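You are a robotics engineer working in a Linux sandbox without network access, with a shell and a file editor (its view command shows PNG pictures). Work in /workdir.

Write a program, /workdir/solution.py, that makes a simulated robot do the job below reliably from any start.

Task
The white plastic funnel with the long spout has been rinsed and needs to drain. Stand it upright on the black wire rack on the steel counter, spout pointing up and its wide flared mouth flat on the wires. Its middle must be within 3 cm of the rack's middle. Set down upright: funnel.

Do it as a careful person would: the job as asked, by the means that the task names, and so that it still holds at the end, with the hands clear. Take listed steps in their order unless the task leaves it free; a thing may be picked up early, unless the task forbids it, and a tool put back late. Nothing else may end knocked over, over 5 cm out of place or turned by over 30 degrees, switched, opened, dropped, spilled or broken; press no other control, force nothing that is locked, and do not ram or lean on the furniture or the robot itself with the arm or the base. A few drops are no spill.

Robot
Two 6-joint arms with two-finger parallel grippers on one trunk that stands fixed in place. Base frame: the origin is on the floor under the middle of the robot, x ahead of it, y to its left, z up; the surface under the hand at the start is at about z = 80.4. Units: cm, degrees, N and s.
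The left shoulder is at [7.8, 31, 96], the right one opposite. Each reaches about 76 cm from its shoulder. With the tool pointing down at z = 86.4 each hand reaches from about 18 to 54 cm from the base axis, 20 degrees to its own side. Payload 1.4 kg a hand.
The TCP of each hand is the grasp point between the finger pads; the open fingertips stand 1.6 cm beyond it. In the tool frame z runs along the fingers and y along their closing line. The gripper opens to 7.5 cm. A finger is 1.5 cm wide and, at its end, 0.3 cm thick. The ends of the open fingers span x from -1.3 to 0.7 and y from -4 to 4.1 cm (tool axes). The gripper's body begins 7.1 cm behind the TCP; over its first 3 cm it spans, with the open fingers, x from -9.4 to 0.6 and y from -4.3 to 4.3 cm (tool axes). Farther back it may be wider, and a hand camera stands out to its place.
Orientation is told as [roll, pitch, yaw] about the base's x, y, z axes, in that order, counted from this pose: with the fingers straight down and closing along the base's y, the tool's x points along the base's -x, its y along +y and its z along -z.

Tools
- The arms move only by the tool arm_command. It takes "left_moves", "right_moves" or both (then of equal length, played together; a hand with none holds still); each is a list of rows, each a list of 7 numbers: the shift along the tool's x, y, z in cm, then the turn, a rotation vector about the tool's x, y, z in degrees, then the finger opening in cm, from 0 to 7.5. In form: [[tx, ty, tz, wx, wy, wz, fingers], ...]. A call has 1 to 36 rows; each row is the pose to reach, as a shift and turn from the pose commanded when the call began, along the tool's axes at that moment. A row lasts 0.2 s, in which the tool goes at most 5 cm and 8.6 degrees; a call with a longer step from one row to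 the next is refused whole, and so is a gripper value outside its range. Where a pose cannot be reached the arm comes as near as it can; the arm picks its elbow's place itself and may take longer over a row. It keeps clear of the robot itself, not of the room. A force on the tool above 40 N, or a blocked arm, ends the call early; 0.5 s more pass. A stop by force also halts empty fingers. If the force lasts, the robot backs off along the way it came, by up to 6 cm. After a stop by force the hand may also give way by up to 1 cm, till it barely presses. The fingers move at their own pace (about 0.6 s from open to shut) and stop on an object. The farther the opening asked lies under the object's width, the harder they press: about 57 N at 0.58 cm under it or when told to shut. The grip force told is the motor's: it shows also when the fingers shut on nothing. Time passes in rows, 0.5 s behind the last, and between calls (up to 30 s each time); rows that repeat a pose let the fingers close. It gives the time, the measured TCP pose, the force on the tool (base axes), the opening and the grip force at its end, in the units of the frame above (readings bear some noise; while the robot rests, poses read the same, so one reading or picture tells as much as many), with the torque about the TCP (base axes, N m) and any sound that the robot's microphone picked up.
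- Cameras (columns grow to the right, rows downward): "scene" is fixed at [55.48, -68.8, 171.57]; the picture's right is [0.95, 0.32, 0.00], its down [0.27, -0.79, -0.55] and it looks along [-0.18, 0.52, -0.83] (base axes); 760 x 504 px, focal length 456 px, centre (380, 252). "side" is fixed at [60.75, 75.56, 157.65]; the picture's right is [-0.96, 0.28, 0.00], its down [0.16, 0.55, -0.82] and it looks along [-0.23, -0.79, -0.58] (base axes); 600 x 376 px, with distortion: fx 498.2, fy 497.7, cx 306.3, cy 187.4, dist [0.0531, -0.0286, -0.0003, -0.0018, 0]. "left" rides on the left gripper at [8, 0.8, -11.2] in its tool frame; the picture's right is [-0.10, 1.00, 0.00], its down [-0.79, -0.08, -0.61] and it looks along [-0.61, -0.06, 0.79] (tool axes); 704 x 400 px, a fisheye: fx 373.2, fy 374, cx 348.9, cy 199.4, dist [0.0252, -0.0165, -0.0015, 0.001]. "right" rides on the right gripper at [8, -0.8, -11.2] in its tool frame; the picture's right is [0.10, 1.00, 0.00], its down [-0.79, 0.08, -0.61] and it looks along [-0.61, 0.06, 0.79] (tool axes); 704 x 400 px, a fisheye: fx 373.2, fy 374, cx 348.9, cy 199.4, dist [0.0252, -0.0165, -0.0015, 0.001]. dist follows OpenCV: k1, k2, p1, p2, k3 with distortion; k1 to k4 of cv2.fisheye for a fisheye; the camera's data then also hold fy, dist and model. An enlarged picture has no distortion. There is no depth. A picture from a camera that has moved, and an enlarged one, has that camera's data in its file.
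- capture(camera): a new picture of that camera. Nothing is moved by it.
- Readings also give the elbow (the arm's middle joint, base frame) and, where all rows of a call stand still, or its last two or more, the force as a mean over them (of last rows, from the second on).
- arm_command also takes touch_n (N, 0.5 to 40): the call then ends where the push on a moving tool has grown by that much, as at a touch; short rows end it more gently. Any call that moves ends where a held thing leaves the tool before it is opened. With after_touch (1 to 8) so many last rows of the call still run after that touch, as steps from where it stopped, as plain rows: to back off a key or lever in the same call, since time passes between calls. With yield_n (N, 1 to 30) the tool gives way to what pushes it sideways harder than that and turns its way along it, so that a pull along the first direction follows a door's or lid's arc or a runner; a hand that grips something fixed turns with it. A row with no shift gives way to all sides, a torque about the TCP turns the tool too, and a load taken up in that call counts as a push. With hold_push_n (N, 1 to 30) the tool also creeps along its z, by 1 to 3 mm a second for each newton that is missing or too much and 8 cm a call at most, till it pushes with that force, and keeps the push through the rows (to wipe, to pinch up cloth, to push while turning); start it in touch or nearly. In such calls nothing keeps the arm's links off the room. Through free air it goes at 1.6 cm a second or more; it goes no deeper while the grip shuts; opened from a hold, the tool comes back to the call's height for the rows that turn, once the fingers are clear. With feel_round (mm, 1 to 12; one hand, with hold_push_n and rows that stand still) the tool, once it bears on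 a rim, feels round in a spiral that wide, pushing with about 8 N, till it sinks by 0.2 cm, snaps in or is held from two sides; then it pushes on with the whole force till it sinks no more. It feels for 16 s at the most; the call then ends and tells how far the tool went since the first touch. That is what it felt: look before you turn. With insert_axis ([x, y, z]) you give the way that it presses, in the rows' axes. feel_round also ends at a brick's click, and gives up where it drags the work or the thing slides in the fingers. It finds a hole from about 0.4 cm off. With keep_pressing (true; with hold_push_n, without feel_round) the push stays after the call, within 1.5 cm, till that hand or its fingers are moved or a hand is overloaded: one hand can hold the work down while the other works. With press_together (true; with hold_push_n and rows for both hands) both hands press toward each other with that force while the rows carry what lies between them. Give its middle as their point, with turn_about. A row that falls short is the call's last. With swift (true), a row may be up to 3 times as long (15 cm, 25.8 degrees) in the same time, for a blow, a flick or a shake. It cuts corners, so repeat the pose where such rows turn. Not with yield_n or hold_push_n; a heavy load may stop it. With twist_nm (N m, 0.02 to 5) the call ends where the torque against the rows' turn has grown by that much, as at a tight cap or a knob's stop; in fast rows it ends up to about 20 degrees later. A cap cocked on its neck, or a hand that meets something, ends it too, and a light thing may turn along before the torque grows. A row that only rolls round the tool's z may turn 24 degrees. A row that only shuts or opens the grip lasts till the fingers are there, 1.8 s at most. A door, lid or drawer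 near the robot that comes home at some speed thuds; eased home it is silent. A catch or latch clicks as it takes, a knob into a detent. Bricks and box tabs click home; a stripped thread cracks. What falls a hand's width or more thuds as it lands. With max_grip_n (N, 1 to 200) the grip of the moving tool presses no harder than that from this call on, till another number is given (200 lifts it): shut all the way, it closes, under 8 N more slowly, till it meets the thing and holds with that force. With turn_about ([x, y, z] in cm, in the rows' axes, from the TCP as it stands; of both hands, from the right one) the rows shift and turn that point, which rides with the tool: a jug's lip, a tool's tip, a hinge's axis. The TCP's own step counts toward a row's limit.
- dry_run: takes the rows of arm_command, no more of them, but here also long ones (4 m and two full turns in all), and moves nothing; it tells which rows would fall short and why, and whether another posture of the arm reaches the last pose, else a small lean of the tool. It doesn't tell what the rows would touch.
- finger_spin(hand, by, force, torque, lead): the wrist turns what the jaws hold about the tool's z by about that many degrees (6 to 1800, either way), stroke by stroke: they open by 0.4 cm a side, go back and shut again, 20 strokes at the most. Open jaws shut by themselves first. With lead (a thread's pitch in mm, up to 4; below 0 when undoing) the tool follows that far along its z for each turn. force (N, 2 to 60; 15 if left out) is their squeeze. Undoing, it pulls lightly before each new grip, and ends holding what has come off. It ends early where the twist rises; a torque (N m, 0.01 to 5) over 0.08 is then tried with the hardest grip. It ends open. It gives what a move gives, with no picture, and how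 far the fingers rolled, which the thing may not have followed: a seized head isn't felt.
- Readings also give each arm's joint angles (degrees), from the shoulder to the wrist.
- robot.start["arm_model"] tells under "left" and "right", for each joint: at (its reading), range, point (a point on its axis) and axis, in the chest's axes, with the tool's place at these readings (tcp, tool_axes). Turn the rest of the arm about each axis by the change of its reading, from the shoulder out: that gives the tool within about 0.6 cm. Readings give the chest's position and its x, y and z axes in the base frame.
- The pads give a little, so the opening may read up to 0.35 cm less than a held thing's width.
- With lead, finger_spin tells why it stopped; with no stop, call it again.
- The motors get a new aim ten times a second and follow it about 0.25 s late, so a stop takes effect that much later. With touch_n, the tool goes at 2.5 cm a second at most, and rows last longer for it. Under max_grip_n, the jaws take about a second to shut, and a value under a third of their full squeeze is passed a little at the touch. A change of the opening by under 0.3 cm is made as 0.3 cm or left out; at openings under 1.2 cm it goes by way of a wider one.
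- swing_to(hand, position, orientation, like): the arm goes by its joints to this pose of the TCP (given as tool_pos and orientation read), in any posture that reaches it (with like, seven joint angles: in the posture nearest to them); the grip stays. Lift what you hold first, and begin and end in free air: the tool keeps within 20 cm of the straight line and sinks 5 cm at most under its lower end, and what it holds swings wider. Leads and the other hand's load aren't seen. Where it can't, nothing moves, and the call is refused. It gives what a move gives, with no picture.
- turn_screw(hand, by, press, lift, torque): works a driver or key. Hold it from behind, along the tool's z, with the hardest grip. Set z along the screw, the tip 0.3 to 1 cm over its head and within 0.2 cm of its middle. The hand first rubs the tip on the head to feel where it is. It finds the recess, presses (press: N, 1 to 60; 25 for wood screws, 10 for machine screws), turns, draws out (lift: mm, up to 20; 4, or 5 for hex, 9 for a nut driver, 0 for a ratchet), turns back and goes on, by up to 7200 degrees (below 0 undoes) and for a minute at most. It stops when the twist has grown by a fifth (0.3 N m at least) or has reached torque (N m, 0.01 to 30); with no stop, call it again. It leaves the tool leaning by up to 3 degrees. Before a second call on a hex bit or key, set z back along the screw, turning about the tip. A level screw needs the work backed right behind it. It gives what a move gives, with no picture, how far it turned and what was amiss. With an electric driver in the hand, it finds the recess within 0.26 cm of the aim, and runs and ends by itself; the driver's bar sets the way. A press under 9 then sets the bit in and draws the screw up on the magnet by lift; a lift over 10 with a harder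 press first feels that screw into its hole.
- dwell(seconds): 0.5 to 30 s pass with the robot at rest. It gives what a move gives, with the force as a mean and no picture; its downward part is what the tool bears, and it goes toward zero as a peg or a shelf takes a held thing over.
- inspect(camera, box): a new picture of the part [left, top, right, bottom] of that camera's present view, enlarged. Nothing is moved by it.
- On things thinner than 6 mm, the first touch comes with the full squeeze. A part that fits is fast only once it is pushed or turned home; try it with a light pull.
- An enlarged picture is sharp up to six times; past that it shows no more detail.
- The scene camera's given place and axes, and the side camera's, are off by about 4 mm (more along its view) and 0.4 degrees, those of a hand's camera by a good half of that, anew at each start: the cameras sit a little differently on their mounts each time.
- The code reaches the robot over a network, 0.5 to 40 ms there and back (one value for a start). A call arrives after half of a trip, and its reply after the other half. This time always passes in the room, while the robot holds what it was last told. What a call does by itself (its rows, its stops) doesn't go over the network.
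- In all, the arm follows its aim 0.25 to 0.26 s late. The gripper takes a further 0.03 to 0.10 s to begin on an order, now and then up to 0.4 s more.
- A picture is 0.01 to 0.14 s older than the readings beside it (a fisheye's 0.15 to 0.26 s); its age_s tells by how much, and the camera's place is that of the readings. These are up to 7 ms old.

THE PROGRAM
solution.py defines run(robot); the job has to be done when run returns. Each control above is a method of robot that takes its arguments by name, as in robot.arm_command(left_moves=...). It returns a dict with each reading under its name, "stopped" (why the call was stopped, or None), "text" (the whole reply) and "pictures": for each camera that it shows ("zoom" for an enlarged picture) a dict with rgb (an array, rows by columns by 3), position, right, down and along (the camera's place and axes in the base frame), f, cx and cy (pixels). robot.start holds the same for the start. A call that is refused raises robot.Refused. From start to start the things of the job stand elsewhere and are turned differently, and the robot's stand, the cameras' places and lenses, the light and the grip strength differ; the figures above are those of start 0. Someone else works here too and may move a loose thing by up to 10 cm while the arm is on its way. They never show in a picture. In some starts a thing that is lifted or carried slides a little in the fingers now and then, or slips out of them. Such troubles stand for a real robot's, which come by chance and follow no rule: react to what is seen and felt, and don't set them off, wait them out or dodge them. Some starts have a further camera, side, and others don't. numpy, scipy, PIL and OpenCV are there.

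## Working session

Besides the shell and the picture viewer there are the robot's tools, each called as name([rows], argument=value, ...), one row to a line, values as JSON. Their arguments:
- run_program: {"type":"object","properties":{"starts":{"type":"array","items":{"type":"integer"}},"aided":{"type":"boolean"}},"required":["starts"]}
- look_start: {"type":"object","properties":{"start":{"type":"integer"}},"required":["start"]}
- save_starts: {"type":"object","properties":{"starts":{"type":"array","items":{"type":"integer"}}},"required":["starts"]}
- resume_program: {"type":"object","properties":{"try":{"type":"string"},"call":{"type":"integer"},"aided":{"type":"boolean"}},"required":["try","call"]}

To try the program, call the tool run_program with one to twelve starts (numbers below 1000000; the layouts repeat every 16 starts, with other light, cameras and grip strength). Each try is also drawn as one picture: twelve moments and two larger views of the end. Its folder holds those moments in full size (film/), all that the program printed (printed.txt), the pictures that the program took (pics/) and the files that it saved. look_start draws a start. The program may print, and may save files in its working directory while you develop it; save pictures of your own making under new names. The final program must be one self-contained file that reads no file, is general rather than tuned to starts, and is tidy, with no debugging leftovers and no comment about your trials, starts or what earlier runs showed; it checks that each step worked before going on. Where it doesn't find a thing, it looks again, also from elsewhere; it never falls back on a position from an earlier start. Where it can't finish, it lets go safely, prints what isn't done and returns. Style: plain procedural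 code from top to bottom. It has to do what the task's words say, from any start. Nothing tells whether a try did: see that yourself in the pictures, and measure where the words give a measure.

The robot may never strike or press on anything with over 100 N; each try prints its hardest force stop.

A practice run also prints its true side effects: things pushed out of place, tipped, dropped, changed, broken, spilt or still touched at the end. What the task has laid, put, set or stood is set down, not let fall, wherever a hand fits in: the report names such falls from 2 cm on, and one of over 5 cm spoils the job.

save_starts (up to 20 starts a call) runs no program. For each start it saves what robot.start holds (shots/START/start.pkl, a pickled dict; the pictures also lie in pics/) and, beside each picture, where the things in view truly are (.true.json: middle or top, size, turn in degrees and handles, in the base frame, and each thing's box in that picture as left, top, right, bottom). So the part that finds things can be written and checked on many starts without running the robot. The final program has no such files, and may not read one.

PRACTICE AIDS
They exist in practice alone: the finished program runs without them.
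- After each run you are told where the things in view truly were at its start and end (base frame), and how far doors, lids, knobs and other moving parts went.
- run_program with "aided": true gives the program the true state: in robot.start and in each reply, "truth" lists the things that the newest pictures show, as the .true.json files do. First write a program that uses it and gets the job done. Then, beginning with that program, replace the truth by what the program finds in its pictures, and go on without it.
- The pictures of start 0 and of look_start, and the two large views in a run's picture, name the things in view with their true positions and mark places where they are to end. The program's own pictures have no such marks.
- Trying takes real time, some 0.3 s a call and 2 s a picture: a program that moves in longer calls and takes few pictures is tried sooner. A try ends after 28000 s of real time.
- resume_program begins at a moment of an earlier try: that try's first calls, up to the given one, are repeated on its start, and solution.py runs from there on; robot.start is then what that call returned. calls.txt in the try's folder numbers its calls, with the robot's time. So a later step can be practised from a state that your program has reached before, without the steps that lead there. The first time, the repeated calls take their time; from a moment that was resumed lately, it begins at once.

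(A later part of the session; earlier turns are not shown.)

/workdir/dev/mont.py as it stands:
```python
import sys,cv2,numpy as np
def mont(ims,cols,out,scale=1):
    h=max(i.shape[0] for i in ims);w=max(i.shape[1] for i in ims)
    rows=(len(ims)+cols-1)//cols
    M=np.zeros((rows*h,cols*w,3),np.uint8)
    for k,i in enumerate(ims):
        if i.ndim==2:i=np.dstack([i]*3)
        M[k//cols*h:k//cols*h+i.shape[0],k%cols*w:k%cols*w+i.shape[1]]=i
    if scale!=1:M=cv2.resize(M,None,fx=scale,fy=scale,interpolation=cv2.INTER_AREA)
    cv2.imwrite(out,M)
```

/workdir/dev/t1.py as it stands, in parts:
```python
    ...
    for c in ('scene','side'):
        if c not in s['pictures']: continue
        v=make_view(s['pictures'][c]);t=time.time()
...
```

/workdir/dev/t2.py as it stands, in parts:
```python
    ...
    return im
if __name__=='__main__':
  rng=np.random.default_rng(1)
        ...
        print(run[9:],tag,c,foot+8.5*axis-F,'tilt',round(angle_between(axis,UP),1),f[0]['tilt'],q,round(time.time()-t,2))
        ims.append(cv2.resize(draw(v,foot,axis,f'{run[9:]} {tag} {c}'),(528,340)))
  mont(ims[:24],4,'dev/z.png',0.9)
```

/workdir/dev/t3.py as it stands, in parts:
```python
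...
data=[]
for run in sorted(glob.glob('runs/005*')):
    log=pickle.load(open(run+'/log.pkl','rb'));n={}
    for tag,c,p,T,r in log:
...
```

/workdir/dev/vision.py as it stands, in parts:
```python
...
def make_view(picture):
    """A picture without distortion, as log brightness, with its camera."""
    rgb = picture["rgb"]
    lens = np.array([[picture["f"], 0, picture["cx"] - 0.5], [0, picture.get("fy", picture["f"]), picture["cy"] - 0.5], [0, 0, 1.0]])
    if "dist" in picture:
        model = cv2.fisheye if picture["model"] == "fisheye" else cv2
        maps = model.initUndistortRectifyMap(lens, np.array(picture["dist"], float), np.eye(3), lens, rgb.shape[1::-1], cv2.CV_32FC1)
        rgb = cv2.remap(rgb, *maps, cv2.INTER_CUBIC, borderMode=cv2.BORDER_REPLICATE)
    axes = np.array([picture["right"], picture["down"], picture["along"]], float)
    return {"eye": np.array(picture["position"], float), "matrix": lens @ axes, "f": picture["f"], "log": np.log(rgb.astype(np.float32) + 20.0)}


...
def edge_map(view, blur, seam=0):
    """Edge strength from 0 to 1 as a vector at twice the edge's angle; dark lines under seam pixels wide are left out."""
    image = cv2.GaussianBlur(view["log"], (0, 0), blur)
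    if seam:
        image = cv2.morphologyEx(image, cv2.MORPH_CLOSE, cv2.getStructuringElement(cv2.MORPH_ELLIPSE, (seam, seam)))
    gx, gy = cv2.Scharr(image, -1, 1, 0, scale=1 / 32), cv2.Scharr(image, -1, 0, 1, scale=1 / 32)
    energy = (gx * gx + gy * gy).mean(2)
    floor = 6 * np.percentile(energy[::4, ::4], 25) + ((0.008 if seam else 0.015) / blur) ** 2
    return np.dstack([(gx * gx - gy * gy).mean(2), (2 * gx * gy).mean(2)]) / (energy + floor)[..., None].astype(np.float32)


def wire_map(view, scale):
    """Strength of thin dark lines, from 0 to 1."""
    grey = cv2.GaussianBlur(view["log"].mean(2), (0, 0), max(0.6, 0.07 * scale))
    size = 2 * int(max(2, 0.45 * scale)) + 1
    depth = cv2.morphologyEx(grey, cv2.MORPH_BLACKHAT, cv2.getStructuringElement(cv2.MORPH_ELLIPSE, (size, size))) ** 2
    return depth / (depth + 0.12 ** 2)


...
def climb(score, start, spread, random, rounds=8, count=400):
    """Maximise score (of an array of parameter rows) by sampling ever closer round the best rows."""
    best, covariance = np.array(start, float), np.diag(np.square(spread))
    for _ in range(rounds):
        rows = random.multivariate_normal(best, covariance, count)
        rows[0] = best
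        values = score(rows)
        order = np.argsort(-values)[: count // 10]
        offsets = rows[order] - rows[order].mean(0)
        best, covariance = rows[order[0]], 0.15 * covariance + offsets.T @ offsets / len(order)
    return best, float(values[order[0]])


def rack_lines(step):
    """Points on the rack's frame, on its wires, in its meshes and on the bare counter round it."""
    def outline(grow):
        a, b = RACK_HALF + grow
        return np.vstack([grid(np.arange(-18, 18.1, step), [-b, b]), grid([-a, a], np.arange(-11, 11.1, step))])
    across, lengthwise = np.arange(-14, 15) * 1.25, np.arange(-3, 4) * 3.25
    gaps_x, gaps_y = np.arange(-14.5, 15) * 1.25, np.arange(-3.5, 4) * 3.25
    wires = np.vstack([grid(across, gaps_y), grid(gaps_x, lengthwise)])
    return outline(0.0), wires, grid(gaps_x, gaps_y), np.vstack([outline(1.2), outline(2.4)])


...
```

View /workdir/dev/z.png

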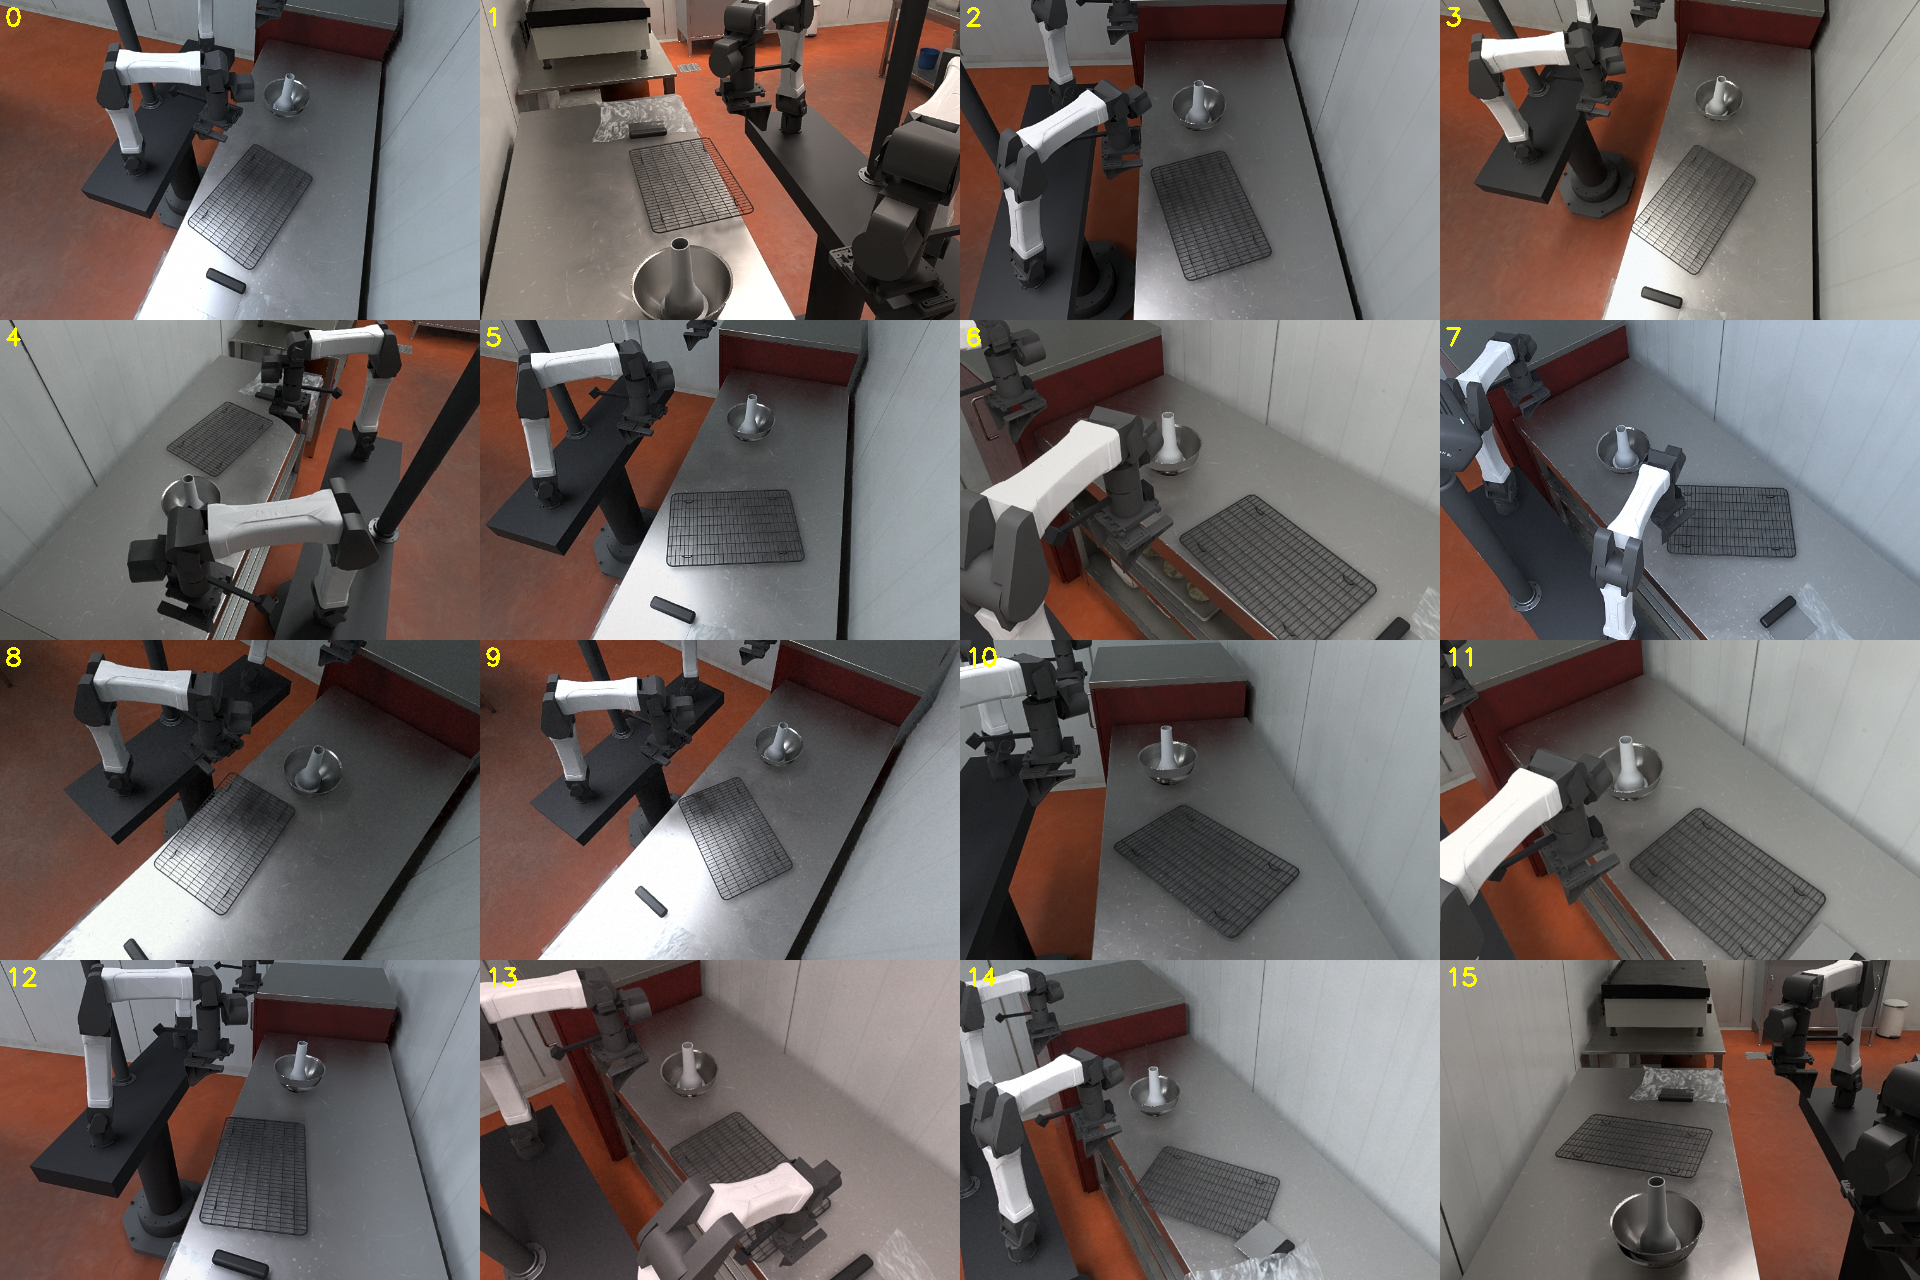

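```bash
cd /workdir; cat > dev/p1.py <<'E'
"""Stand the funnel on its mouth in the middle of the wire rack.

The funnel, the rack and the bowl are found by matching their outlines to the pictures. A hand takes the
funnel by its spout and sets it down, on the way for the other hand if one alone can't reach. This is
repeated until the pictures show it standing in the rack's middle. Units are cm and degrees, in the base frame.
"""
import cv2
import numpy as np
from scipy.ndimage import maximum_filter1d, uniform_filter1d
from scipy.spatial.transform import Rotation

UP = np.array([0.0, 0.0, 1.0])

# The things. The funnel's foot is the middle of its mouth, and its axis runs from there to the spout's tip.
COUNTER_Z = 80.4
WORK_AREA = np.array([[25.0, -65.0], [95.0, 55.0]])
RACK_Z, RACK_HALF = COUNTER_Z + 1.8, np.array([19.75, 12.75])
BOWL_Z, BOWL_RADIUS = COUNTER_Z + 9.0, 9.2
LENGTH, MID_SPOUT = 16.85, 12.0
FUNNEL_H = np.array([0.0, 0.55, 0.6, 2.65, 4.95, 6.95, LENGTH])
FUNNEL_R = np.array([4.62, 4.62, 3.75, 3.68, 2.56, 1.98, 1.57])
FUNNEL_RINGS = [(0.0, 3.6), (0.0, 4.62), (0.55, 4.62), (0.6, 3.75), (LENGTH, 1.57), (LENGTH, 1.44)]
SPOUT_TAPER = 0.083

# The robot. HAND_BALLS (x, y, z, radius in tool axes) cover the open fingers, the body and the camera.
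HANDS = ("left", "right")
ARM_FOOT = {"left": np.array([6.0, 30.0, 96.0]), "right": np.array([6.0, -30.0, 96.0])}
SHOULDER_OUT, UPPER_ARM, FOREARM, WRIST_LINK, ELBOW_KINK, STRETCH = 2.0, 26.4, 25.2, 7.4, 13.76, 50.7
WRIST_IN_TOOL = np.array([-4.4, 0.0, -16.65])
TOOL_DOWN = np.diag([-1.0, 1.0, -1.0])
TOOL_LEVEL = np.array([[0.0, 0.0, 1.0], [0.0, 1.0, 0.0], [-1.0, 0.0, 0.0]])
HAND_BALLS = np.array(
    [[x, side * 3.8, z, r] for side in (-1, 1) for x, z, r in
     ((-0.3, 1.0, 0.6), (0.0, -3.0, 1.0), (-4.5, -3.0, 1.0), (0.0, -7.5, 1.0), (-8.8, -8.0, 1.2), (-4.4, -11.0, 4.5))]
    + [[-4.4, 0.0, -17.0, 4.5], [4.0, 0.0, -13.0, 2.0], [8.6, 0.0, -12.0, 2.0]])
OPEN = 7.5


# Geometry

def unit(vectors):
    return vectors / np.linalg.norm(vectors, axis=-1, keepdims=True)


def turn(vectors):
    return Rotation.from_rotvec(vectors, degrees=True).as_matrix()


def angle_between(a, b):
    return np.degrees(np.arccos(np.clip(np.sum(a * b, axis=-1), -1.0, 1.0)))


def level_distance(a, b):
    return np.linalg.norm(a[..., :2] - b[..., :2], axis=-1)


def grid(*axes):
    return np.stack(np.meshgrid(*axes, indexing="ij"), -1).reshape(-1, len(axes))


def frame_along(direction):
    """Three square unit rows, the first along direction one way or the other."""
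    return np.linalg.svd(direction[None])[2]


def climb(score, start, spread, random, rounds=8, count=300):
    """Maximise score (of an array of parameter rows) by sampling ever closer round the best rows."""
    best, covariance = np.array(start, float), np.diag(np.square(spread))
    for _ in range(rounds):
        rows = random.multivariate_normal(best, covariance, count)
        rows[0] = best
        values = score(rows)
        order = np.argsort(-values)[: count // 10]
        offsets = rows[order] - rows[order].mean(0)
        best, covariance = rows[order[0]], 0.15 * covariance + offsets.T @ offsets / len(order)
    return best, float(values[order[0]])


# Pictures

def make_view(picture):
    """A picture without distortion, as log brightness, with its camera and each pixel's place in the raw picture."""
    rgb = picture["rgb"]
    lens = np.array([[picture["f"], 0, picture["cx"] - 0.5], [0, picture.get("fy", picture["f"]), picture["cy"] - 0.5], [0, 0, 1.0]])
    model = cv2.fisheye if picture.get("model") == "fisheye" else cv2
    distortion = np.array(picture.get("dist", [0, 0, 0, 0]), float)
    source = np.dstack(model.initUndistortRectifyMap(lens, distortion, np.eye(3), lens, rgb.shape[1::-1], cv2.CV_32FC1))
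    rgb = cv2.remap(rgb, source, None, cv2.INTER_CUBIC, borderMode=cv2.BORDER_REPLICATE)
    axes = np.array([picture["right"], picture["down"], picture["along"]], float)
    return {"eye": np.array(picture["position"], float), "matrix": lens @ axes, "f": picture["f"],
            "size": np.array(rgb.shape[1::-1]), "source": source, "log": np.log(rgb.astype(np.float32) + 20.0)}


def project(view, points):
    q = (points - view["eye"]).astype(np.float32) @ view["matrix"].T.astype(np.float32)
    return q[..., :2] / np.maximum(q[..., 2:], 0.1)


def sample(view, image, points):
    return cv2.remap(image, project(view, points), None, cv2.INTER_LINEAR)


def in_picture(view, points):
    pixels = project(view, points)
    return np.all((pixels > 1) & (pixels < view["size"] - 2), axis=-1)


def pixels_per_cm(view, point):
    return view["f"] / np.linalg.norm(point - view["eye"])


def take_view(robot, camera):
    return {**make_view(robot.capture(camera=camera)["pictures"][camera]), "camera": camera}


def close_up(robot, view, point, reach):
    """An enlarged view of what lies within reach of point, or the view itself where that gains nothing."""
    half = reach * pixels_per_cm(view, point)
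    low, high = np.clip(project(view, point) + [[-half], [half]], 0, view["size"] - 1).astype(int)
    if min(high - low) < 20 or half > 0.4 * view["size"][1]:
        return view
    box = np.clip([view["source"][low[1], low[0]], view["source"][high[1], high[0]]], 0, view["size"])
    return make_view(robot.inspect(camera=view["camera"], box=box.astype(int).ravel().tolist())["pictures"]["zoom"])


def edge_map(view, blur, seam=0):
    """Edge strength from 0 to 1 as a vector at twice the edge's angle; dark lines under seam pixels wide are left out."""
    image = cv2.GaussianBlur(view["log"], (0, 0), blur)
    if seam:
        image = cv2.morphologyEx(image, cv2.MORPH_CLOSE, cv2.getStructuringElement(cv2.MORPH_ELLIPSE, (seam, seam)))
    gx, gy = cv2.Scharr(image, -1, 1, 0, scale=1 / 32), cv2.Scharr(image, -1, 0, 1, scale=1 / 32)
    energy = (gx * gx + gy * gy).mean(2)
    floor = 6 * np.percentile(energy[::4, ::4], 25) + ((0.008 if seam else 0.015) / blur) ** 2
    return np.dstack([(gx * gx - gy * gy).mean(2), (2 * gx * gy).mean(2)]) / (energy + floor)[..., None].astype(np.float32)


def wire_map(view, scale):
    """Strength of thin dark lines, from 0 to 1."""
    grey = cv2.GaussianBlur(view["log"].mean(2), (0, 0), max(0.6, 0.07 * scale))
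    size = 2 * int(max(2, 0.45 * scale)) + 1
    depth = cv2.morphologyEx(grey, cv2.MORPH_BLACKHAT, cv2.getStructuringElement(cv2.MORPH_ELLIPSE, (size, size))) ** 2
    return depth / (depth + 0.12 ** 2)


def edge_support(view, edges, outlines, tangents):
    """How well the picture's edges agree with each of several like outlines, point by point."""
    typical = outlines[len(outlines) // 2]
    along = unit(project(view, typical + 0.1 * tangents) - project(view, typical - 0.1 * tangents) + 1e-6)
    found = sample(view, edges, outlines)
    return found[..., 0] * (along[:, 1] ** 2 - along[:, 0] ** 2) - found[..., 1] * (2 * along[:, 0] * along[:, 1])


def ring(radius, height, count):
    """Points and tangents of a level circle round the z axis."""
    t = np.linspace(0, 2 * np.pi, count, endpoint=False)
    return np.stack([radius * np.cos(t), radius * np.sin(t), np.full(count, height)], -1), np.stack([-np.sin(t), np.cos(t), 0 * t], -1)


# The rack, as (x, y, z, yaw) of the middle of its top, and the bowl, as the middle of its rim

def rack_lines():
    """Points on the rack's frame, on its wires, in its meshes and on the bare counter round it."""
    frame, near, far = (np.vstack([grid(np.arange(-18, 19), [-b, b]), grid([-a, a], np.arange(-11, 12))])
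                        for a, b in RACK_HALF + [[0.0], [1.2], [2.4]])
    across, lengthwise = np.arange(-14, 15) * 1.25, np.arange(-3, 4) * 3.25
    gaps_x, gaps_y = np.arange(-14.5, 15) * 1.25, np.arange(-3.5, 4) * 3.25
    return frame, np.vstack([grid(across, gaps_y), grid(gaps_x, lengthwise)]), grid(gaps_x, gaps_y), np.vstack([near, far])


def rack_points(racks, local):
    """Where these points of the rack's own plane lie, for each of several poses."""
    c, s = np.cos(np.radians(racks[:, 3:])), np.sin(np.radians(racks[:, 3:]))
    x, y = local.T
    return racks[:, None, :3] + np.stack([c * x - s * y, s * x + c * y, np.zeros((len(racks), len(x)))], -1)


def outside_rack(rack, points):
    """How far points lie beyond the rack's edge, seen from above; below 0 within it."""
    return np.max(np.abs((points - rack[:3]) @ turn(rack[3] * UP))[..., :2] - RACK_HALF, axis=-1)


def search_rack(view):
    """The rack's rough pose: a field of wires with bare counter round it, in the picture as seen from above."""
    cell, reach = 0.5, 28.0
    xs, ys = (np.arange(low - reach, high + reach, cell) for low, high in WORK_AREA.T)
    wires = wire_map(view, pixels_per_cm(view, np.append(WORK_AREA.mean(0), RACK_Z)))
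    above = sample(view, cv2.GaussianBlur(wires, (0, 0), 1.0), grid(xs, ys, [RACK_Z]).reshape(len(xs), len(ys), 3))
    steps = np.arange(-reach, reach + cell, cell)
    patch = grid(steps, steps, [0.0]).reshape(len(steps), len(steps), 3)
    found = []
    for yaw in np.arange(0.0, 180.0, 3.0):
        out = outside_rack(np.array([0.0, 0.0, 0.0, yaw]), patch)
        parts = ((out < 0, 1.0), (np.abs(out) < 0.5, 0.5), ((out > 0.8) & (out < 3.5), -1.5))
        template = sum(weight * part / part.sum() for part, weight in parts).astype(np.float32)
        _, value, _, (j, i) = cv2.minMaxLoc(cv2.matchTemplate(above, template, cv2.TM_CCORR))
        found.append([value, xs[i] + reach, ys[j] + reach, RACK_Z, yaw])
    return np.array(max(found)[1:])


def fit_rack(view, rack):
    """The rack's pose near a rough one, and by how much its frame and its wires stand out there."""
    scale = pixels_per_cm(view, rack[:3])
    sharp, lines, random = wire_map(view, scale), rack_lines(), np.random.default_rng(0)
    for blur, spread, weights in ((0.35, [1.0, 1.0, 0.3, 2.0], (1, 0, 0, -1)), (0.08, [0.2, 0.2, 0.4, 0.4], (1, 1, -1, 0))):
        wires = cv2.GaussianBlur(sharp, (0, 0), blur * scale)

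        def score(rows):
            total = sum(weight * sample(view, wires, rack_points(rows, part)).mean(1) for weight, part in zip(weights, lines) if weight)
            return total - 0.003 * (rows[:, 2] - RACK_Z) ** 2

        rack, _ = climb(score, rack, spread, random, count=400)
    frame, on_wires, meshes, around = (sample(view, sharp, rack_points(rack[None], part)).mean() for part in lines)
    return rack, np.array([frame - around, on_wires - meshes])


def find_rack(robot, view):
    """The rack's pose, or None where this view doesn't show it."""
    rough = search_rack(view)
    rack, contrast = fit_rack(close_up(robot, view, rough[:3], 24.0), rough)
    return rack if np.all(contrast > [0.3, 0.1]) else None


def search_bowl(view):
    """The place where a circle of the rim's size fits the picture's edges best, and how well."""
    scale = pixels_per_cm(view, np.append(WORK_AREA.mean(0), BOWL_Z))
    edges = cv2.GaussianBlur(edge_map(view, 0.8), (0, 0), 0.15 * scale)
    points, tangents = ring(BOWL_RADIUS, BOWL_Z, 48)
    found = []
    for shifts in area_patches():
        values = edge_support(view, edges, points + shifts, tangents).mean(1)
        found.append((values.max(), shifts[values.argmax(), 0] + BOWL_Z * UP))
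    return max(found, key=lambda item: item[0])


def area_patches():
    """The work area as square patches of places half a centimetre apart."""
    patch = grid(np.arange(0, 14, 0.5), np.arange(0, 14, 0.5), [0.0])[:, None]
    return [patch + corner for corner in grid(*(np.arange(low, high, 14.0) for low, high in WORK_AREA.T), [0.0])]


# The funnel, as (foot, axis)

def funnel_outline(funnel, eye, step):
    """The funnel's edges as seen from eye, and points on its plain face.

    The edges come as points, tangents and part numbers: 0 the bell, 1 and 2 the spout's sides, 3 its tip.
    """
    foot, axis = funnel
    eye_h = (eye - foot) @ axis
    toward = unit(eye - foot - eye_h * axis + 1e-6)
    eye_r = (eye - foot) @ toward
    h = np.arange(1.0, LENGTH, step)
    r = np.interp(h, FUNNEL_H, FUNNEL_R)
    slope = (np.interp(h + 0.1, FUNNEL_H, FUNNEL_R) - np.interp(h - 0.1, FUNNEL_H, FUNNEL_R)) / 0.2
    c = (r + slope * (eye_h - h)) / max(eye_r, 1e-3)
    h, r, slope, c = (values[np.abs(c) < 0.95] for values in (h, r, slope, c))
    lines = [(np.stack([r * c, r * s, h], -1), np.stack([slope * c, slope * s, np.ones_like(h)], -1))
             for s in (np.sqrt(1 - c * c), -np.sqrt(1 - c * c))]
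    lines += [ring(radius, height, int(np.sqrt(radius) * 7 / step)) for height, radius in FUNNEL_RINGS]
    points, tangents = (np.vstack(arrays) for arrays in zip(*lines))
    rays = points[:, None] + unit([eye_r, 0, eye_h] - points)[:, None] * np.geomspace(0.1, 20, 40)[:, None]
    seen = ~np.any(np.hypot(rays[..., 0], rays[..., 1]) < np.interp(rays[..., 2], FUNNEL_H, FUNNEL_R, 0, 0) - 0.02, axis=1)
    parts = np.select([points[:, 2] < 7, points[:, 2] == LENGTH, points[:, 1] > 0], [0, 3, 1], 2)
    face_h, t = grid(np.arange(3.0, 15.1, 1.5), [-0.4, 0.0, 0.4]).T
    face_r = np.interp(face_h, FUNNEL_H, FUNNEL_R)
    face = np.stack([face_r * np.cos(t), face_r * np.sin(t), face_h], -1)
    frame = np.array([toward, np.cross(axis, toward), axis])
    return foot + points[seen] @ frame, tangents[seen] @ frame, parts[seen], foot + face @ frame


def search_funnel(view, tilts, keep):
    """The best few rough poses of a funnel that rests in the work area at one of these tilts."""
    scale = pixels_per_cm(view, np.append(WORK_AREA.mean(0), COUNTER_Z))
    edges, wires = cv2.GaussianBlur(edge_map(view, 0.8), (0, 0), 0.15 * scale), wire_map(view, scale)
    found = []
    for shifts in area_patches():
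        centre = shifts.mean((0, 1))
        for tilt in np.radians(tilts):
            foot = centre + (COUNTER_Z + 1.1 + FUNNEL_R[0] * np.sin(tilt)) * UP
            for axis in ring(np.sin(tilt), np.cos(tilt), max(1, int(48 * np.sin(tilt))))[0]:
                points, tangents, _, face = funnel_outline((foot, axis), view["eye"], 1.0)
                values = edge_support(view, edges, points - centre + shifts, tangents).mean(1)
                values -= 0.3 * sample(view, wires, face - centre + shifts).mean(1)
                found.append((values.max(), foot - centre + shifts[values.argmax(), 0], axis))
    chosen = []
    for _, foot, axis in sorted(found, key=lambda item: -item[0]):
        if len(chosen) < keep and all(np.linalg.norm(foot - other) > 3 or angle_between(axis, way) > 20 for other, way in chosen):
            chosen.append((foot, axis))
    return chosen


def fit_funnel(view, guess, shift, lean, shares, seam=0):
    """The best pose within shift (cm) and lean (degrees) of a guess, and how well each part's edges show there.

    shares weighs the four parts of the outline.
    """
    pivot = guess[0] + MID_SPOUT * guess[1]
    shifts = frame_along(pivot - view["eye"]) * [[min(shift, 3.0)], [shift], [shift]]
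    leans = frame_along(guess[1])[1:] * lean
    scale = pixels_per_cm(view, pivot)
    sharp, wires = edge_map(view, np.clip(0.07 * scale, 0.8, 1.5), seam), wire_map(view, scale)
    stages = [(cv2.GaussianBlur(sharp, (0, 0), blur * scale), spread) for blur, spread in ((0.2, 0.6), (0.08, 0.25), (0.02, 0.1))]
    random = np.random.default_rng(0)

    def pose(row):
        axis = turn(row[3:] @ leans) @ guess[1]
        return pivot + row[:3] @ shifts - MID_SPOUT * axis, axis

    def outline(row):
        points, tangents, parts, face = funnel_outline(pose(row), view["eye"], 0.5)
        members = (parts == np.arange(4)[:, None]) & in_picture(view, points)
        points, face = ((p - pivot - row[:3] @ shifts) @ turn(row[3:] @ leans) for p in (points, face))
        return points, tangents, members / np.maximum(members.sum(1, keepdims=True), [[25], [8], [8], [5]]), face

    def match(rows, edges, points, tangents, members, face):
        turns, places = turn(rows[:, 3:] @ leans).transpose(0, 2, 1), (pivot + rows[:, :3] @ shifts)[:, None]
        support = edge_support(view, edges, points @ turns + places, tangents) @ members.T
        clutter = sample(view, wires, face @ turns + places).mean(1)
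        stray = np.sum(0.01 * rows ** 2 + np.maximum(np.abs(rows) - 1, 0), axis=1)
        return support @ shares + 0.3 * support[:, 1:].min(1) - 0.3 * clutter - stray, support

    seeds = random.uniform(-1, 1, (12000, 5))
    fits = []
    for row in seeds[np.argsort(-match(seeds, stages[0][0], *outline(np.zeros(5)))[0])[:6]]:
        for edges, spread in stages:
            lines = outline(row)
            row, value = climb(lambda rows: match(rows, edges, *lines)[0], row, spread / np.array([shift] * 3 + [lean / 6] * 2), random, 6)
        fits.append((value, row))
    row = max(fits, key=lambda fit: fit[0])[1]
    return pose(row), match(row[None], sharp, *outline(row))[1][0]
E
cp dev/p1.py dev/clean.py
cat > dev/t4.py <<'E'
import sys,json,pickle,time,glob
sys.path.insert(0,'dev')
from clean import *
from mont import mont
np.set_printoptions(precision=2,suppress=True,linewidth=200)
def draw(v,fun,txt=''):
    im=np.clip(np.exp(v['log'])-20,0,255).astype(np.uint8)[...,::-1].copy()
    pts,_,_,face=funnel_outline(fun,v['eye'],0.5)
    for p in project(v,pts): cv2.circle(im,tuple(np.round(np.clip(p,-1e4,1e4)*4).astype(int).tolist()),5,(0,255,0),-1,cv2.LINE_AA,2)
    cv2.putText(im,txt,(5,20),0,.6,(0,255,255),2)
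    return im
if __name__=='__main__':
  rng=np.random.default_rng(1);ims=[]
  for run in sorted(glob.glob('runs/005*')):
    log=pickle.load(open(run+'/log.pkl','rb'));n={}
    for tag,c,p,T,r in log:
        if not (c in('left','right') and tag in ('pre',)): continue
        f=[t for t in T if 'funnel' in t['name']]
        if not f: continue
        F=np.array(f[0]['centre']);v=make_view(p);t=time.time();out=[]
        for k in range(3):
            g=F-[0,0,8.5]+rng.normal(0,.8,3)
            if k==2: g=g+p['right']*rng.choice([-9,9])
            fun,q=fit_funnel(v,(g,UP),4,14,np.array([0.1,0.275,0.275,0.35]),seam=9)
            foot,axis=fun
            out.append(f'{foot+12*axis-F-[0,0,3.5]} {angle_between(axis,UP):.0f} {q[1:]}')
            if k==0: ims.append(cv2.resize(draw(v,fun,f'{run[9:]} {tag} {c}'),(528,300))[:,100:430])
        print(run[9:],c,f[0]['tilt'],' | '.join(out),round(time.time()-t,1))
  mont(ims[:24],6,'dev/z.png',0.9)
E
python dev/t4.py
```

```text
start0 left 0 [ 1.28 -0.59 -0.07] 11 [0.65 0.99 0.79] | [ 1.31 -0.6  -0.06] 10 [0.66 0.99 0.8 ] | [-4.56 -6.04  3.29] 11 [0.01 0.78 0.34] 1.1
start0 left 0 [ 1.67 -1.94  0.63] 2 [0.73 0.99 0.89] | [ 1.97 -2.42  0.8 ] 2 [0.73 0.99 0.89] | [-10.68  -7.45  -0.65] 10 [0.1  0.18 0.55] 1.0
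start0 right 0 [-0.61  0.02  0.98] 6 [0.53 0.97 0.76] | [-0.61  0.02  0.98] 6 [0.52 0.97 0.75] | [-3.49  8.46 -0.32] 14 [0.1  0.73 0.29] 1.0
start0 right 0 [-0.45  0.09  0.87] 6 [0.48 0.98 0.74] | [-0.46  0.09  0.87] 6 [0.48 0.98 0.75] | [-0.74 -6.68  2.9 ] 7 [0.07 0.67 0.1 ] 1.1
start0 right 0 [-1.12 -0.05  0.64] 8 [0.43 0.96 0.66] | [-1.12 -0.05  0.64] 8 [0.44 0.96 0.66] | [ 0.04 -6.95  4.63] 4 [0.1  0.83 0.36] 1.2
start13 left 0 [-0.58 -0.19 -0.58] 3 [0.68 0.98 0.72] | [-0.62 -0.18 -0.59] 3 [0.68 0.97 0.74] | [ 2.29 -8.78  3.8 ] 4 [0.1  0.72 0.26] 1.3
start13 left 10 [ 0.06 -0.55 -0.  ] 2 [0.77 0.99 0.89] | [ 0.03 -0.54 -0.  ] 3 [0.77 0.99 0.89] | [-1.88  6.75  4.23] 3 [0.85 0.1  0.43] 1.2
start13 left 9 [-0.24  0.36 -0.41] 13 [0.83 0.98 0.7 ] | [-0.23  0.36 -0.41] 13 [0.82 0.98 0.71] | [1.64 7.43 4.94] 12 [0.85 0.12 0.33] 1.2
start3 right 0 [-0.26 -0.81 -0.8 ] 3 [0.74 0.72 0.71] | [ 0.31 -0.4  -0.35] 7 [0.71 0.74 0.68] | [-7.18  2.85  3.29] 8 [0.72 0.11 0.25] 1.2
start4 right 0 [0.83 1.72 3.17] 5 [0.59 0.68 0.57] | [1.24 2.19 3.62] 10 [0.58 0.63 0.59] | [-2.7   4.3  -3.53] 10 [0.37 0.04 0.76] 1.1
start4 right 0 [-0.62  0.21 -0.25] 11 [0.92 0.91 0.78] | [-0.32  0.22  1.5 ] 4 [0.99 1.   0.97] | [ 2.43 -5.24  5.2 ] 7 [0.16 0.89 0.6 ] 1.1
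start4 right 0 [-0.92 -0.22  1.57] 1 [0.48 0.96 0.83] | [-0.88 -0.22  1.59] 1 [0.46 0.96 0.82] | [-0.44 -7.19  5.24] 9 [0.1  0.93 0.46] 1.2
start4 right 0 [-0.69  0.19  1.68] 3 [0.44 0.97 0.78] | [-0.71  0.19  1.68] 3 [0.43 0.97 0.78] | [-0.05 -6.92  0.57] 14 [0.14 0.38 0.33] 1.2
start6 left 0 [ 0.82 -0.58 -0.29] 5 [0.58 0.9  0.73] | [ 2.65 -0.99  0.86] 14 [0.32 0.96 0.87] | [-2.3  -7.58 -3.  ] 7 [0.25 0.08 0.29] 1.2
start6 right 0 [-0.18 -0.08 -0.46] 1 [0.48 0.96 0.55] | [-0.11 -0.08 -0.44] 1 [0.48 0.97 0.56] | [-1.19 -6.95  5.72] 9 [0.14 0.94 0.76] 1.2
start8 left 0 [ 1.21 -1.67  3.66] 15 [0.43 0.99 0.87] | [-0.82 -0.79  2.22] 6 [0.81 0.99 0.63] | [-3.64 -3.15 -0.43] 15 [0.29 0.63 0.29] 1.2
start8 left 10 [-0.32 -1.65  2.34] 13 [0.69 0.97 0.63] | [-0.31 -1.65  2.34] 13 [0.7  0.96 0.64] | [2.01 6.73 5.56] 17 [0.89 0.16 0.72] 1.2
```

View /workdir/dev/z.png

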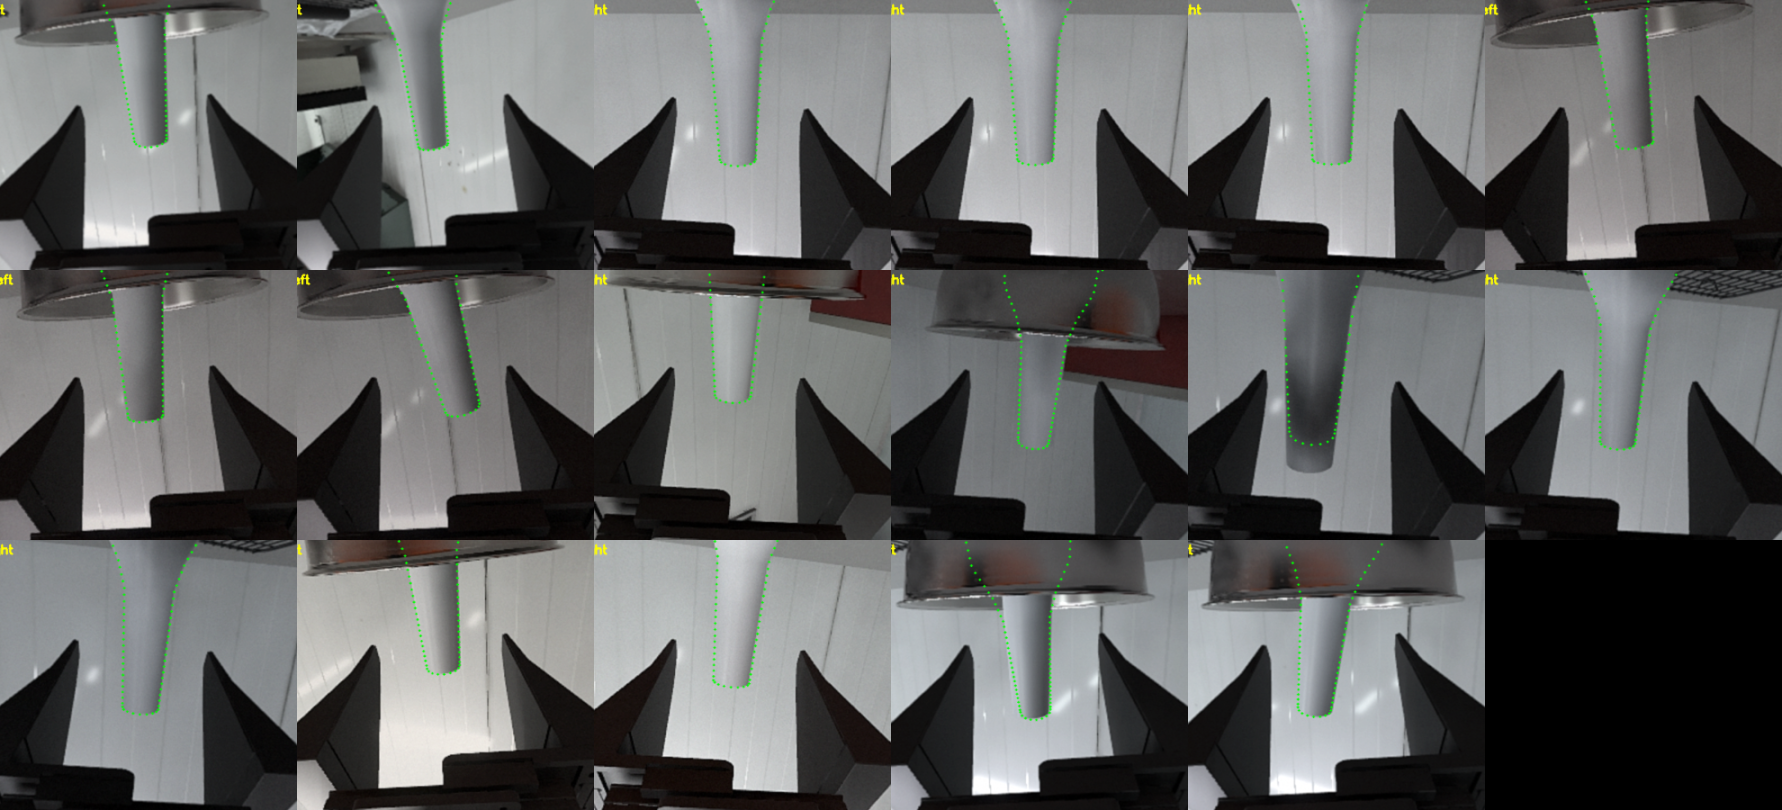

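```bash
cd /workdir; cat > dev/t5.py <<'E'
import sys,json,pickle,time
sys.path.insert(0,'dev')
from clean import *
np.set_printoptions(precision=2,suppress=True,linewidth=200)
out=[]
for i in range(32):
    s=pickle.load(open(f'shots/{i}/start.pkl','rb'))
    T={t['name']:t for t in json.load(open(f'shots/{i}/pics/000_scene.true.json'))['things']}
    for c in ('scene','side'):
        v=make_view(s['pictures'][c])
        val,b=search_bowl(v)
        out.append(f"{i}{c[:2]} {val:.2f} {level_distance(b,np.array(T['steel mixing bowl']['centre'])):.1f}")
print(' | '.join(out))
E
python dev/t5.py
cat > dev/t2.py <<'E'
import sys,json,pickle,time,glob
sys.path.insert(0,'dev')
from clean import *
from t4 import draw
from mont import mont
np.set_printoptions(precision=2,suppress=True,linewidth=200)
rng=np.random.default_rng(1);ims=[]
for run in sorted(glob.glob('runs/005*')):
    log=pickle.load(open(run+'/log.pkl','rb'));n={}
    for tag,c,p,T,r in log:
        if not c.startswith('zoom'): continue
        n[tag,c]=n.get((tag,c),0)+1
        if n[tag,c]>2: continue
        f=[t for t in T if 'funnel' in t['name']]
        if not f: continue
        F=np.array(f[0]['centre']);v=make_view(p);t=time.time()
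        sh=np.array([.5,.15,.15,.2])
        fun,q=fit_funnel(v,(F-[0,0,8.5]+rng.normal(0,1,3),UP),3.5,14,sh)
        foot,axis=fun
        print(run[9:],tag,c[4:],foot+8.5*axis-F,'tilt',round(angle_between(axis,UP),1),f[0]['tilt'],q,round(time.time()-t,1))
        ims.append(cv2.resize(draw(v,fun,f'{run[9:]} {tag} {c}'),(456,302))[:,70:380])
mont(ims[:36],6,'dev/z.png',0.9)
E
python dev/t2.py
```

```text
start0 park scene [-1.19  0.45  0.33] tilt 0.4 0 [0.5  0.83 0.99 0.92] 0.5
start0 park side [-0.29 -1.4  -1.12] tilt 1.9 0 [0.62 0.79 0.6  0.94] 0.4
start0 low scene [-0.93 -0.22  0.72] tilt 2.8 2 [0.85 0.78 0.31 0.89] 0.4
start0 low side [-0.15 -0.76 -1.05] tilt 9.9 2 [0.54 0.49 0.39 0.25] 0.4
start0 park scene [-0.97  0.07  0.52] tilt 0.5 0 [0.83 0.86 0.87 0.93] 0.4
start0 park side [-0.21 -0.43  0.6 ] tilt 0.6 0 [0.82 0.93 0.9  0.9 ] 0.5
start0 low scene [-0.89  0.13  0.31] tilt 2.5 2 [0.84 0.77 0.42 0.89] 0.4
start0 low side [-0.14 -0.45  0.37] tilt 1.7 2 [0.79 0.3  0.68 0.18] 0.4
start13 park scene [-0.24 -0.88  0.69] tilt 1.1 0 [0.51 0.85 0.99 0.89] 0.4
start13 park side [ 0.18 -0.33  0.58] tilt 0.5 0 [0.59 0.85 0.99 0.91] 0.3
start13 park scene [ 0.57  0.61 -0.72] tilt 9.8 10 [0.57 0.87 0.98 0.94] 0.3
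start13 park side [-0.06  0.35 -0.02] tilt 10.0 10 [0.59 0.88 0.98 0.94] 0.4
start13 low scene [-0.05 -0.3   0.6 ] tilt 2.3 2 [ 0.86  0.61 -0.01  0.48] 0.4
start13 low side [ 0.13  0.41 -0.25] tilt 2.2 2 [0.75 0.56 0.48 0.69] 0.4
start3 park scene [ 0.47 -0.06  0.21] tilt 0.4 0 [0.68 0.86 0.99 0.93] 0.4
start3 park side [ 0.03 -0.68 -0.47] tilt 0.5 0 [0.57 0.77 0.75 0.9 ] 0.4
start3 low scene [ 0.5  -0.44  0.8 ] tilt 1.6 1 [0.82 0.65 0.06 0.8 ] 0.4
start3 low side [-0.   -1.19 -0.6 ] tilt 2.8 1 [0.73 0.11 0.66 0.74] 0.4
start3 park scene [ 0.45 -0.25  0.28] tilt 0.4 0 [0.86 0.78 0.77 0.94] 0.4
start3 park side [-0.02 -0.98 -0.39] tilt 1.4 0 [0.86 0.93 0.83 0.88] 0.4
start4 park scene [ 0.06 -0.5  -0.73] tilt 0.5 0 [0.32 0.99 0.81 0.94] 0.4
start4 park side [ 0.29 -0.27 -0.44] tilt 0.5 0 [0.58 0.85 0.99 0.91] 0.5
start4 low scene [-0.14 -0.49 -0.53] tilt 4.5 4 [0.74 0.12 0.42 0.13] 0.4
start4 low side [ 0.08 -0.4  -0.32] tilt 4.7 4 [0.75 0.31 0.28 0.23] 0.4
start4 park scene [-0.04 -0.58 -0.41] tilt 0.7 0 [0.78 0.96 0.82 0.94] 0.4
start4 park side [ 0.32 -0.22 -0.46] tilt 0.5 0 [0.84 0.93 0.96 0.94] 0.4
start4 low scene [-0.1  -0.79 -1.93] tilt 13.9 1 [0.62 0.44 0.48 0.28] 0.5
start4 low side [ 0.51  0.07 -2.96] tilt 8.3 1 [0.71 0.33 0.17 0.2 ] 0.4
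start6 park scene [ 1.05  2.37 -1.18] tilt 0.2 0 [0.32 0.92 0.98 0.94] 0.4
start6 park side [-0.02  0.67 -0.21] tilt 0.2 0 [0.65 0.85 0.99 0.91] 0.4
start6 low scene [2.33 3.3  2.65] tilt 9.2 3 [ 0.13 -0.   -0.    0.34] 0.4
start6 low side [-0.39  1.17 -1.22] tilt 2.0 3 [0.75 0.53 0.52 0.83] 0.5
start6 park scene [-0.39 -1.28 -0.41] tilt 8.4 0 [ 0.37  0.03 -0.01  0.25] 0.4
start6 park side [-0.31  0.87 -0.66] tilt 0.5 0 [0.8  0.42 0.76 0.92] 0.4
start6 low scene [0.75 1.22 0.33] tilt 11.1 1 [0.71 0.48 0.15 0.2 ] 0.4
start6 low side [-0.28  0.8  -0.53] tilt 0.7 1 [0.8  0.49 0.18 0.77] 0.4
start8 park scene [0.27 0.16 0.04] tilt 0.2 0 [0.8  0.85 0.98 0.93] 0.5
start8 park side [ 0.1  -0.27 -0.12] tilt 0.2 0 [0.69 0.84 0.98 0.91] 0.4
start8 park scene [ 0.41 -0.27  0.65] tilt 9.5 10 [0.85 0.66 0.85 0.95] 0.4
start8 park side [ 0.12 -0.68  0.4 ] tilt 9.1 10 [0.75 0.75 0.87 0.94] 0.4Traceback (most recent call last):
  File "/workdir/dev/t5.py", line 12, in <module>
    out.append(f"{i}{c[:2]} {val:.2f} {level_distance(b,np.array(T['steel mixing bowl']['centre'])):.1f}")
                                                                 ~^^^^^^^^^^^^^^^^^^^^^
KeyError: 'steel mixing bowl'
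```

```bash
cd /workdir; sed -i "s|T={t\['name'\]:t for t in json.load(open(f'shots/{i}/pics/000_scene.true.json'))\['things'\]}|T={t['name']:t for c in ('scene','side') for t in json.load(open(f'shots/{i}/pics/000_{c}.true.json'))['things']}|" dev/t5.py; python dev/t5.py
```

```text
Traceback (most recent call last):
  File "/workdir/dev/t5.py", line 12, in <module>
    out.append(f"{i}{c[:2]} {val:.2f} {level_distance(b,np.array(T['steel mixing bowl']['centre'])):.1f}")
                                                                 ~^^^^^^^^^^^^^^^^^^^^^
KeyError: 'steel mixing bowl'
```

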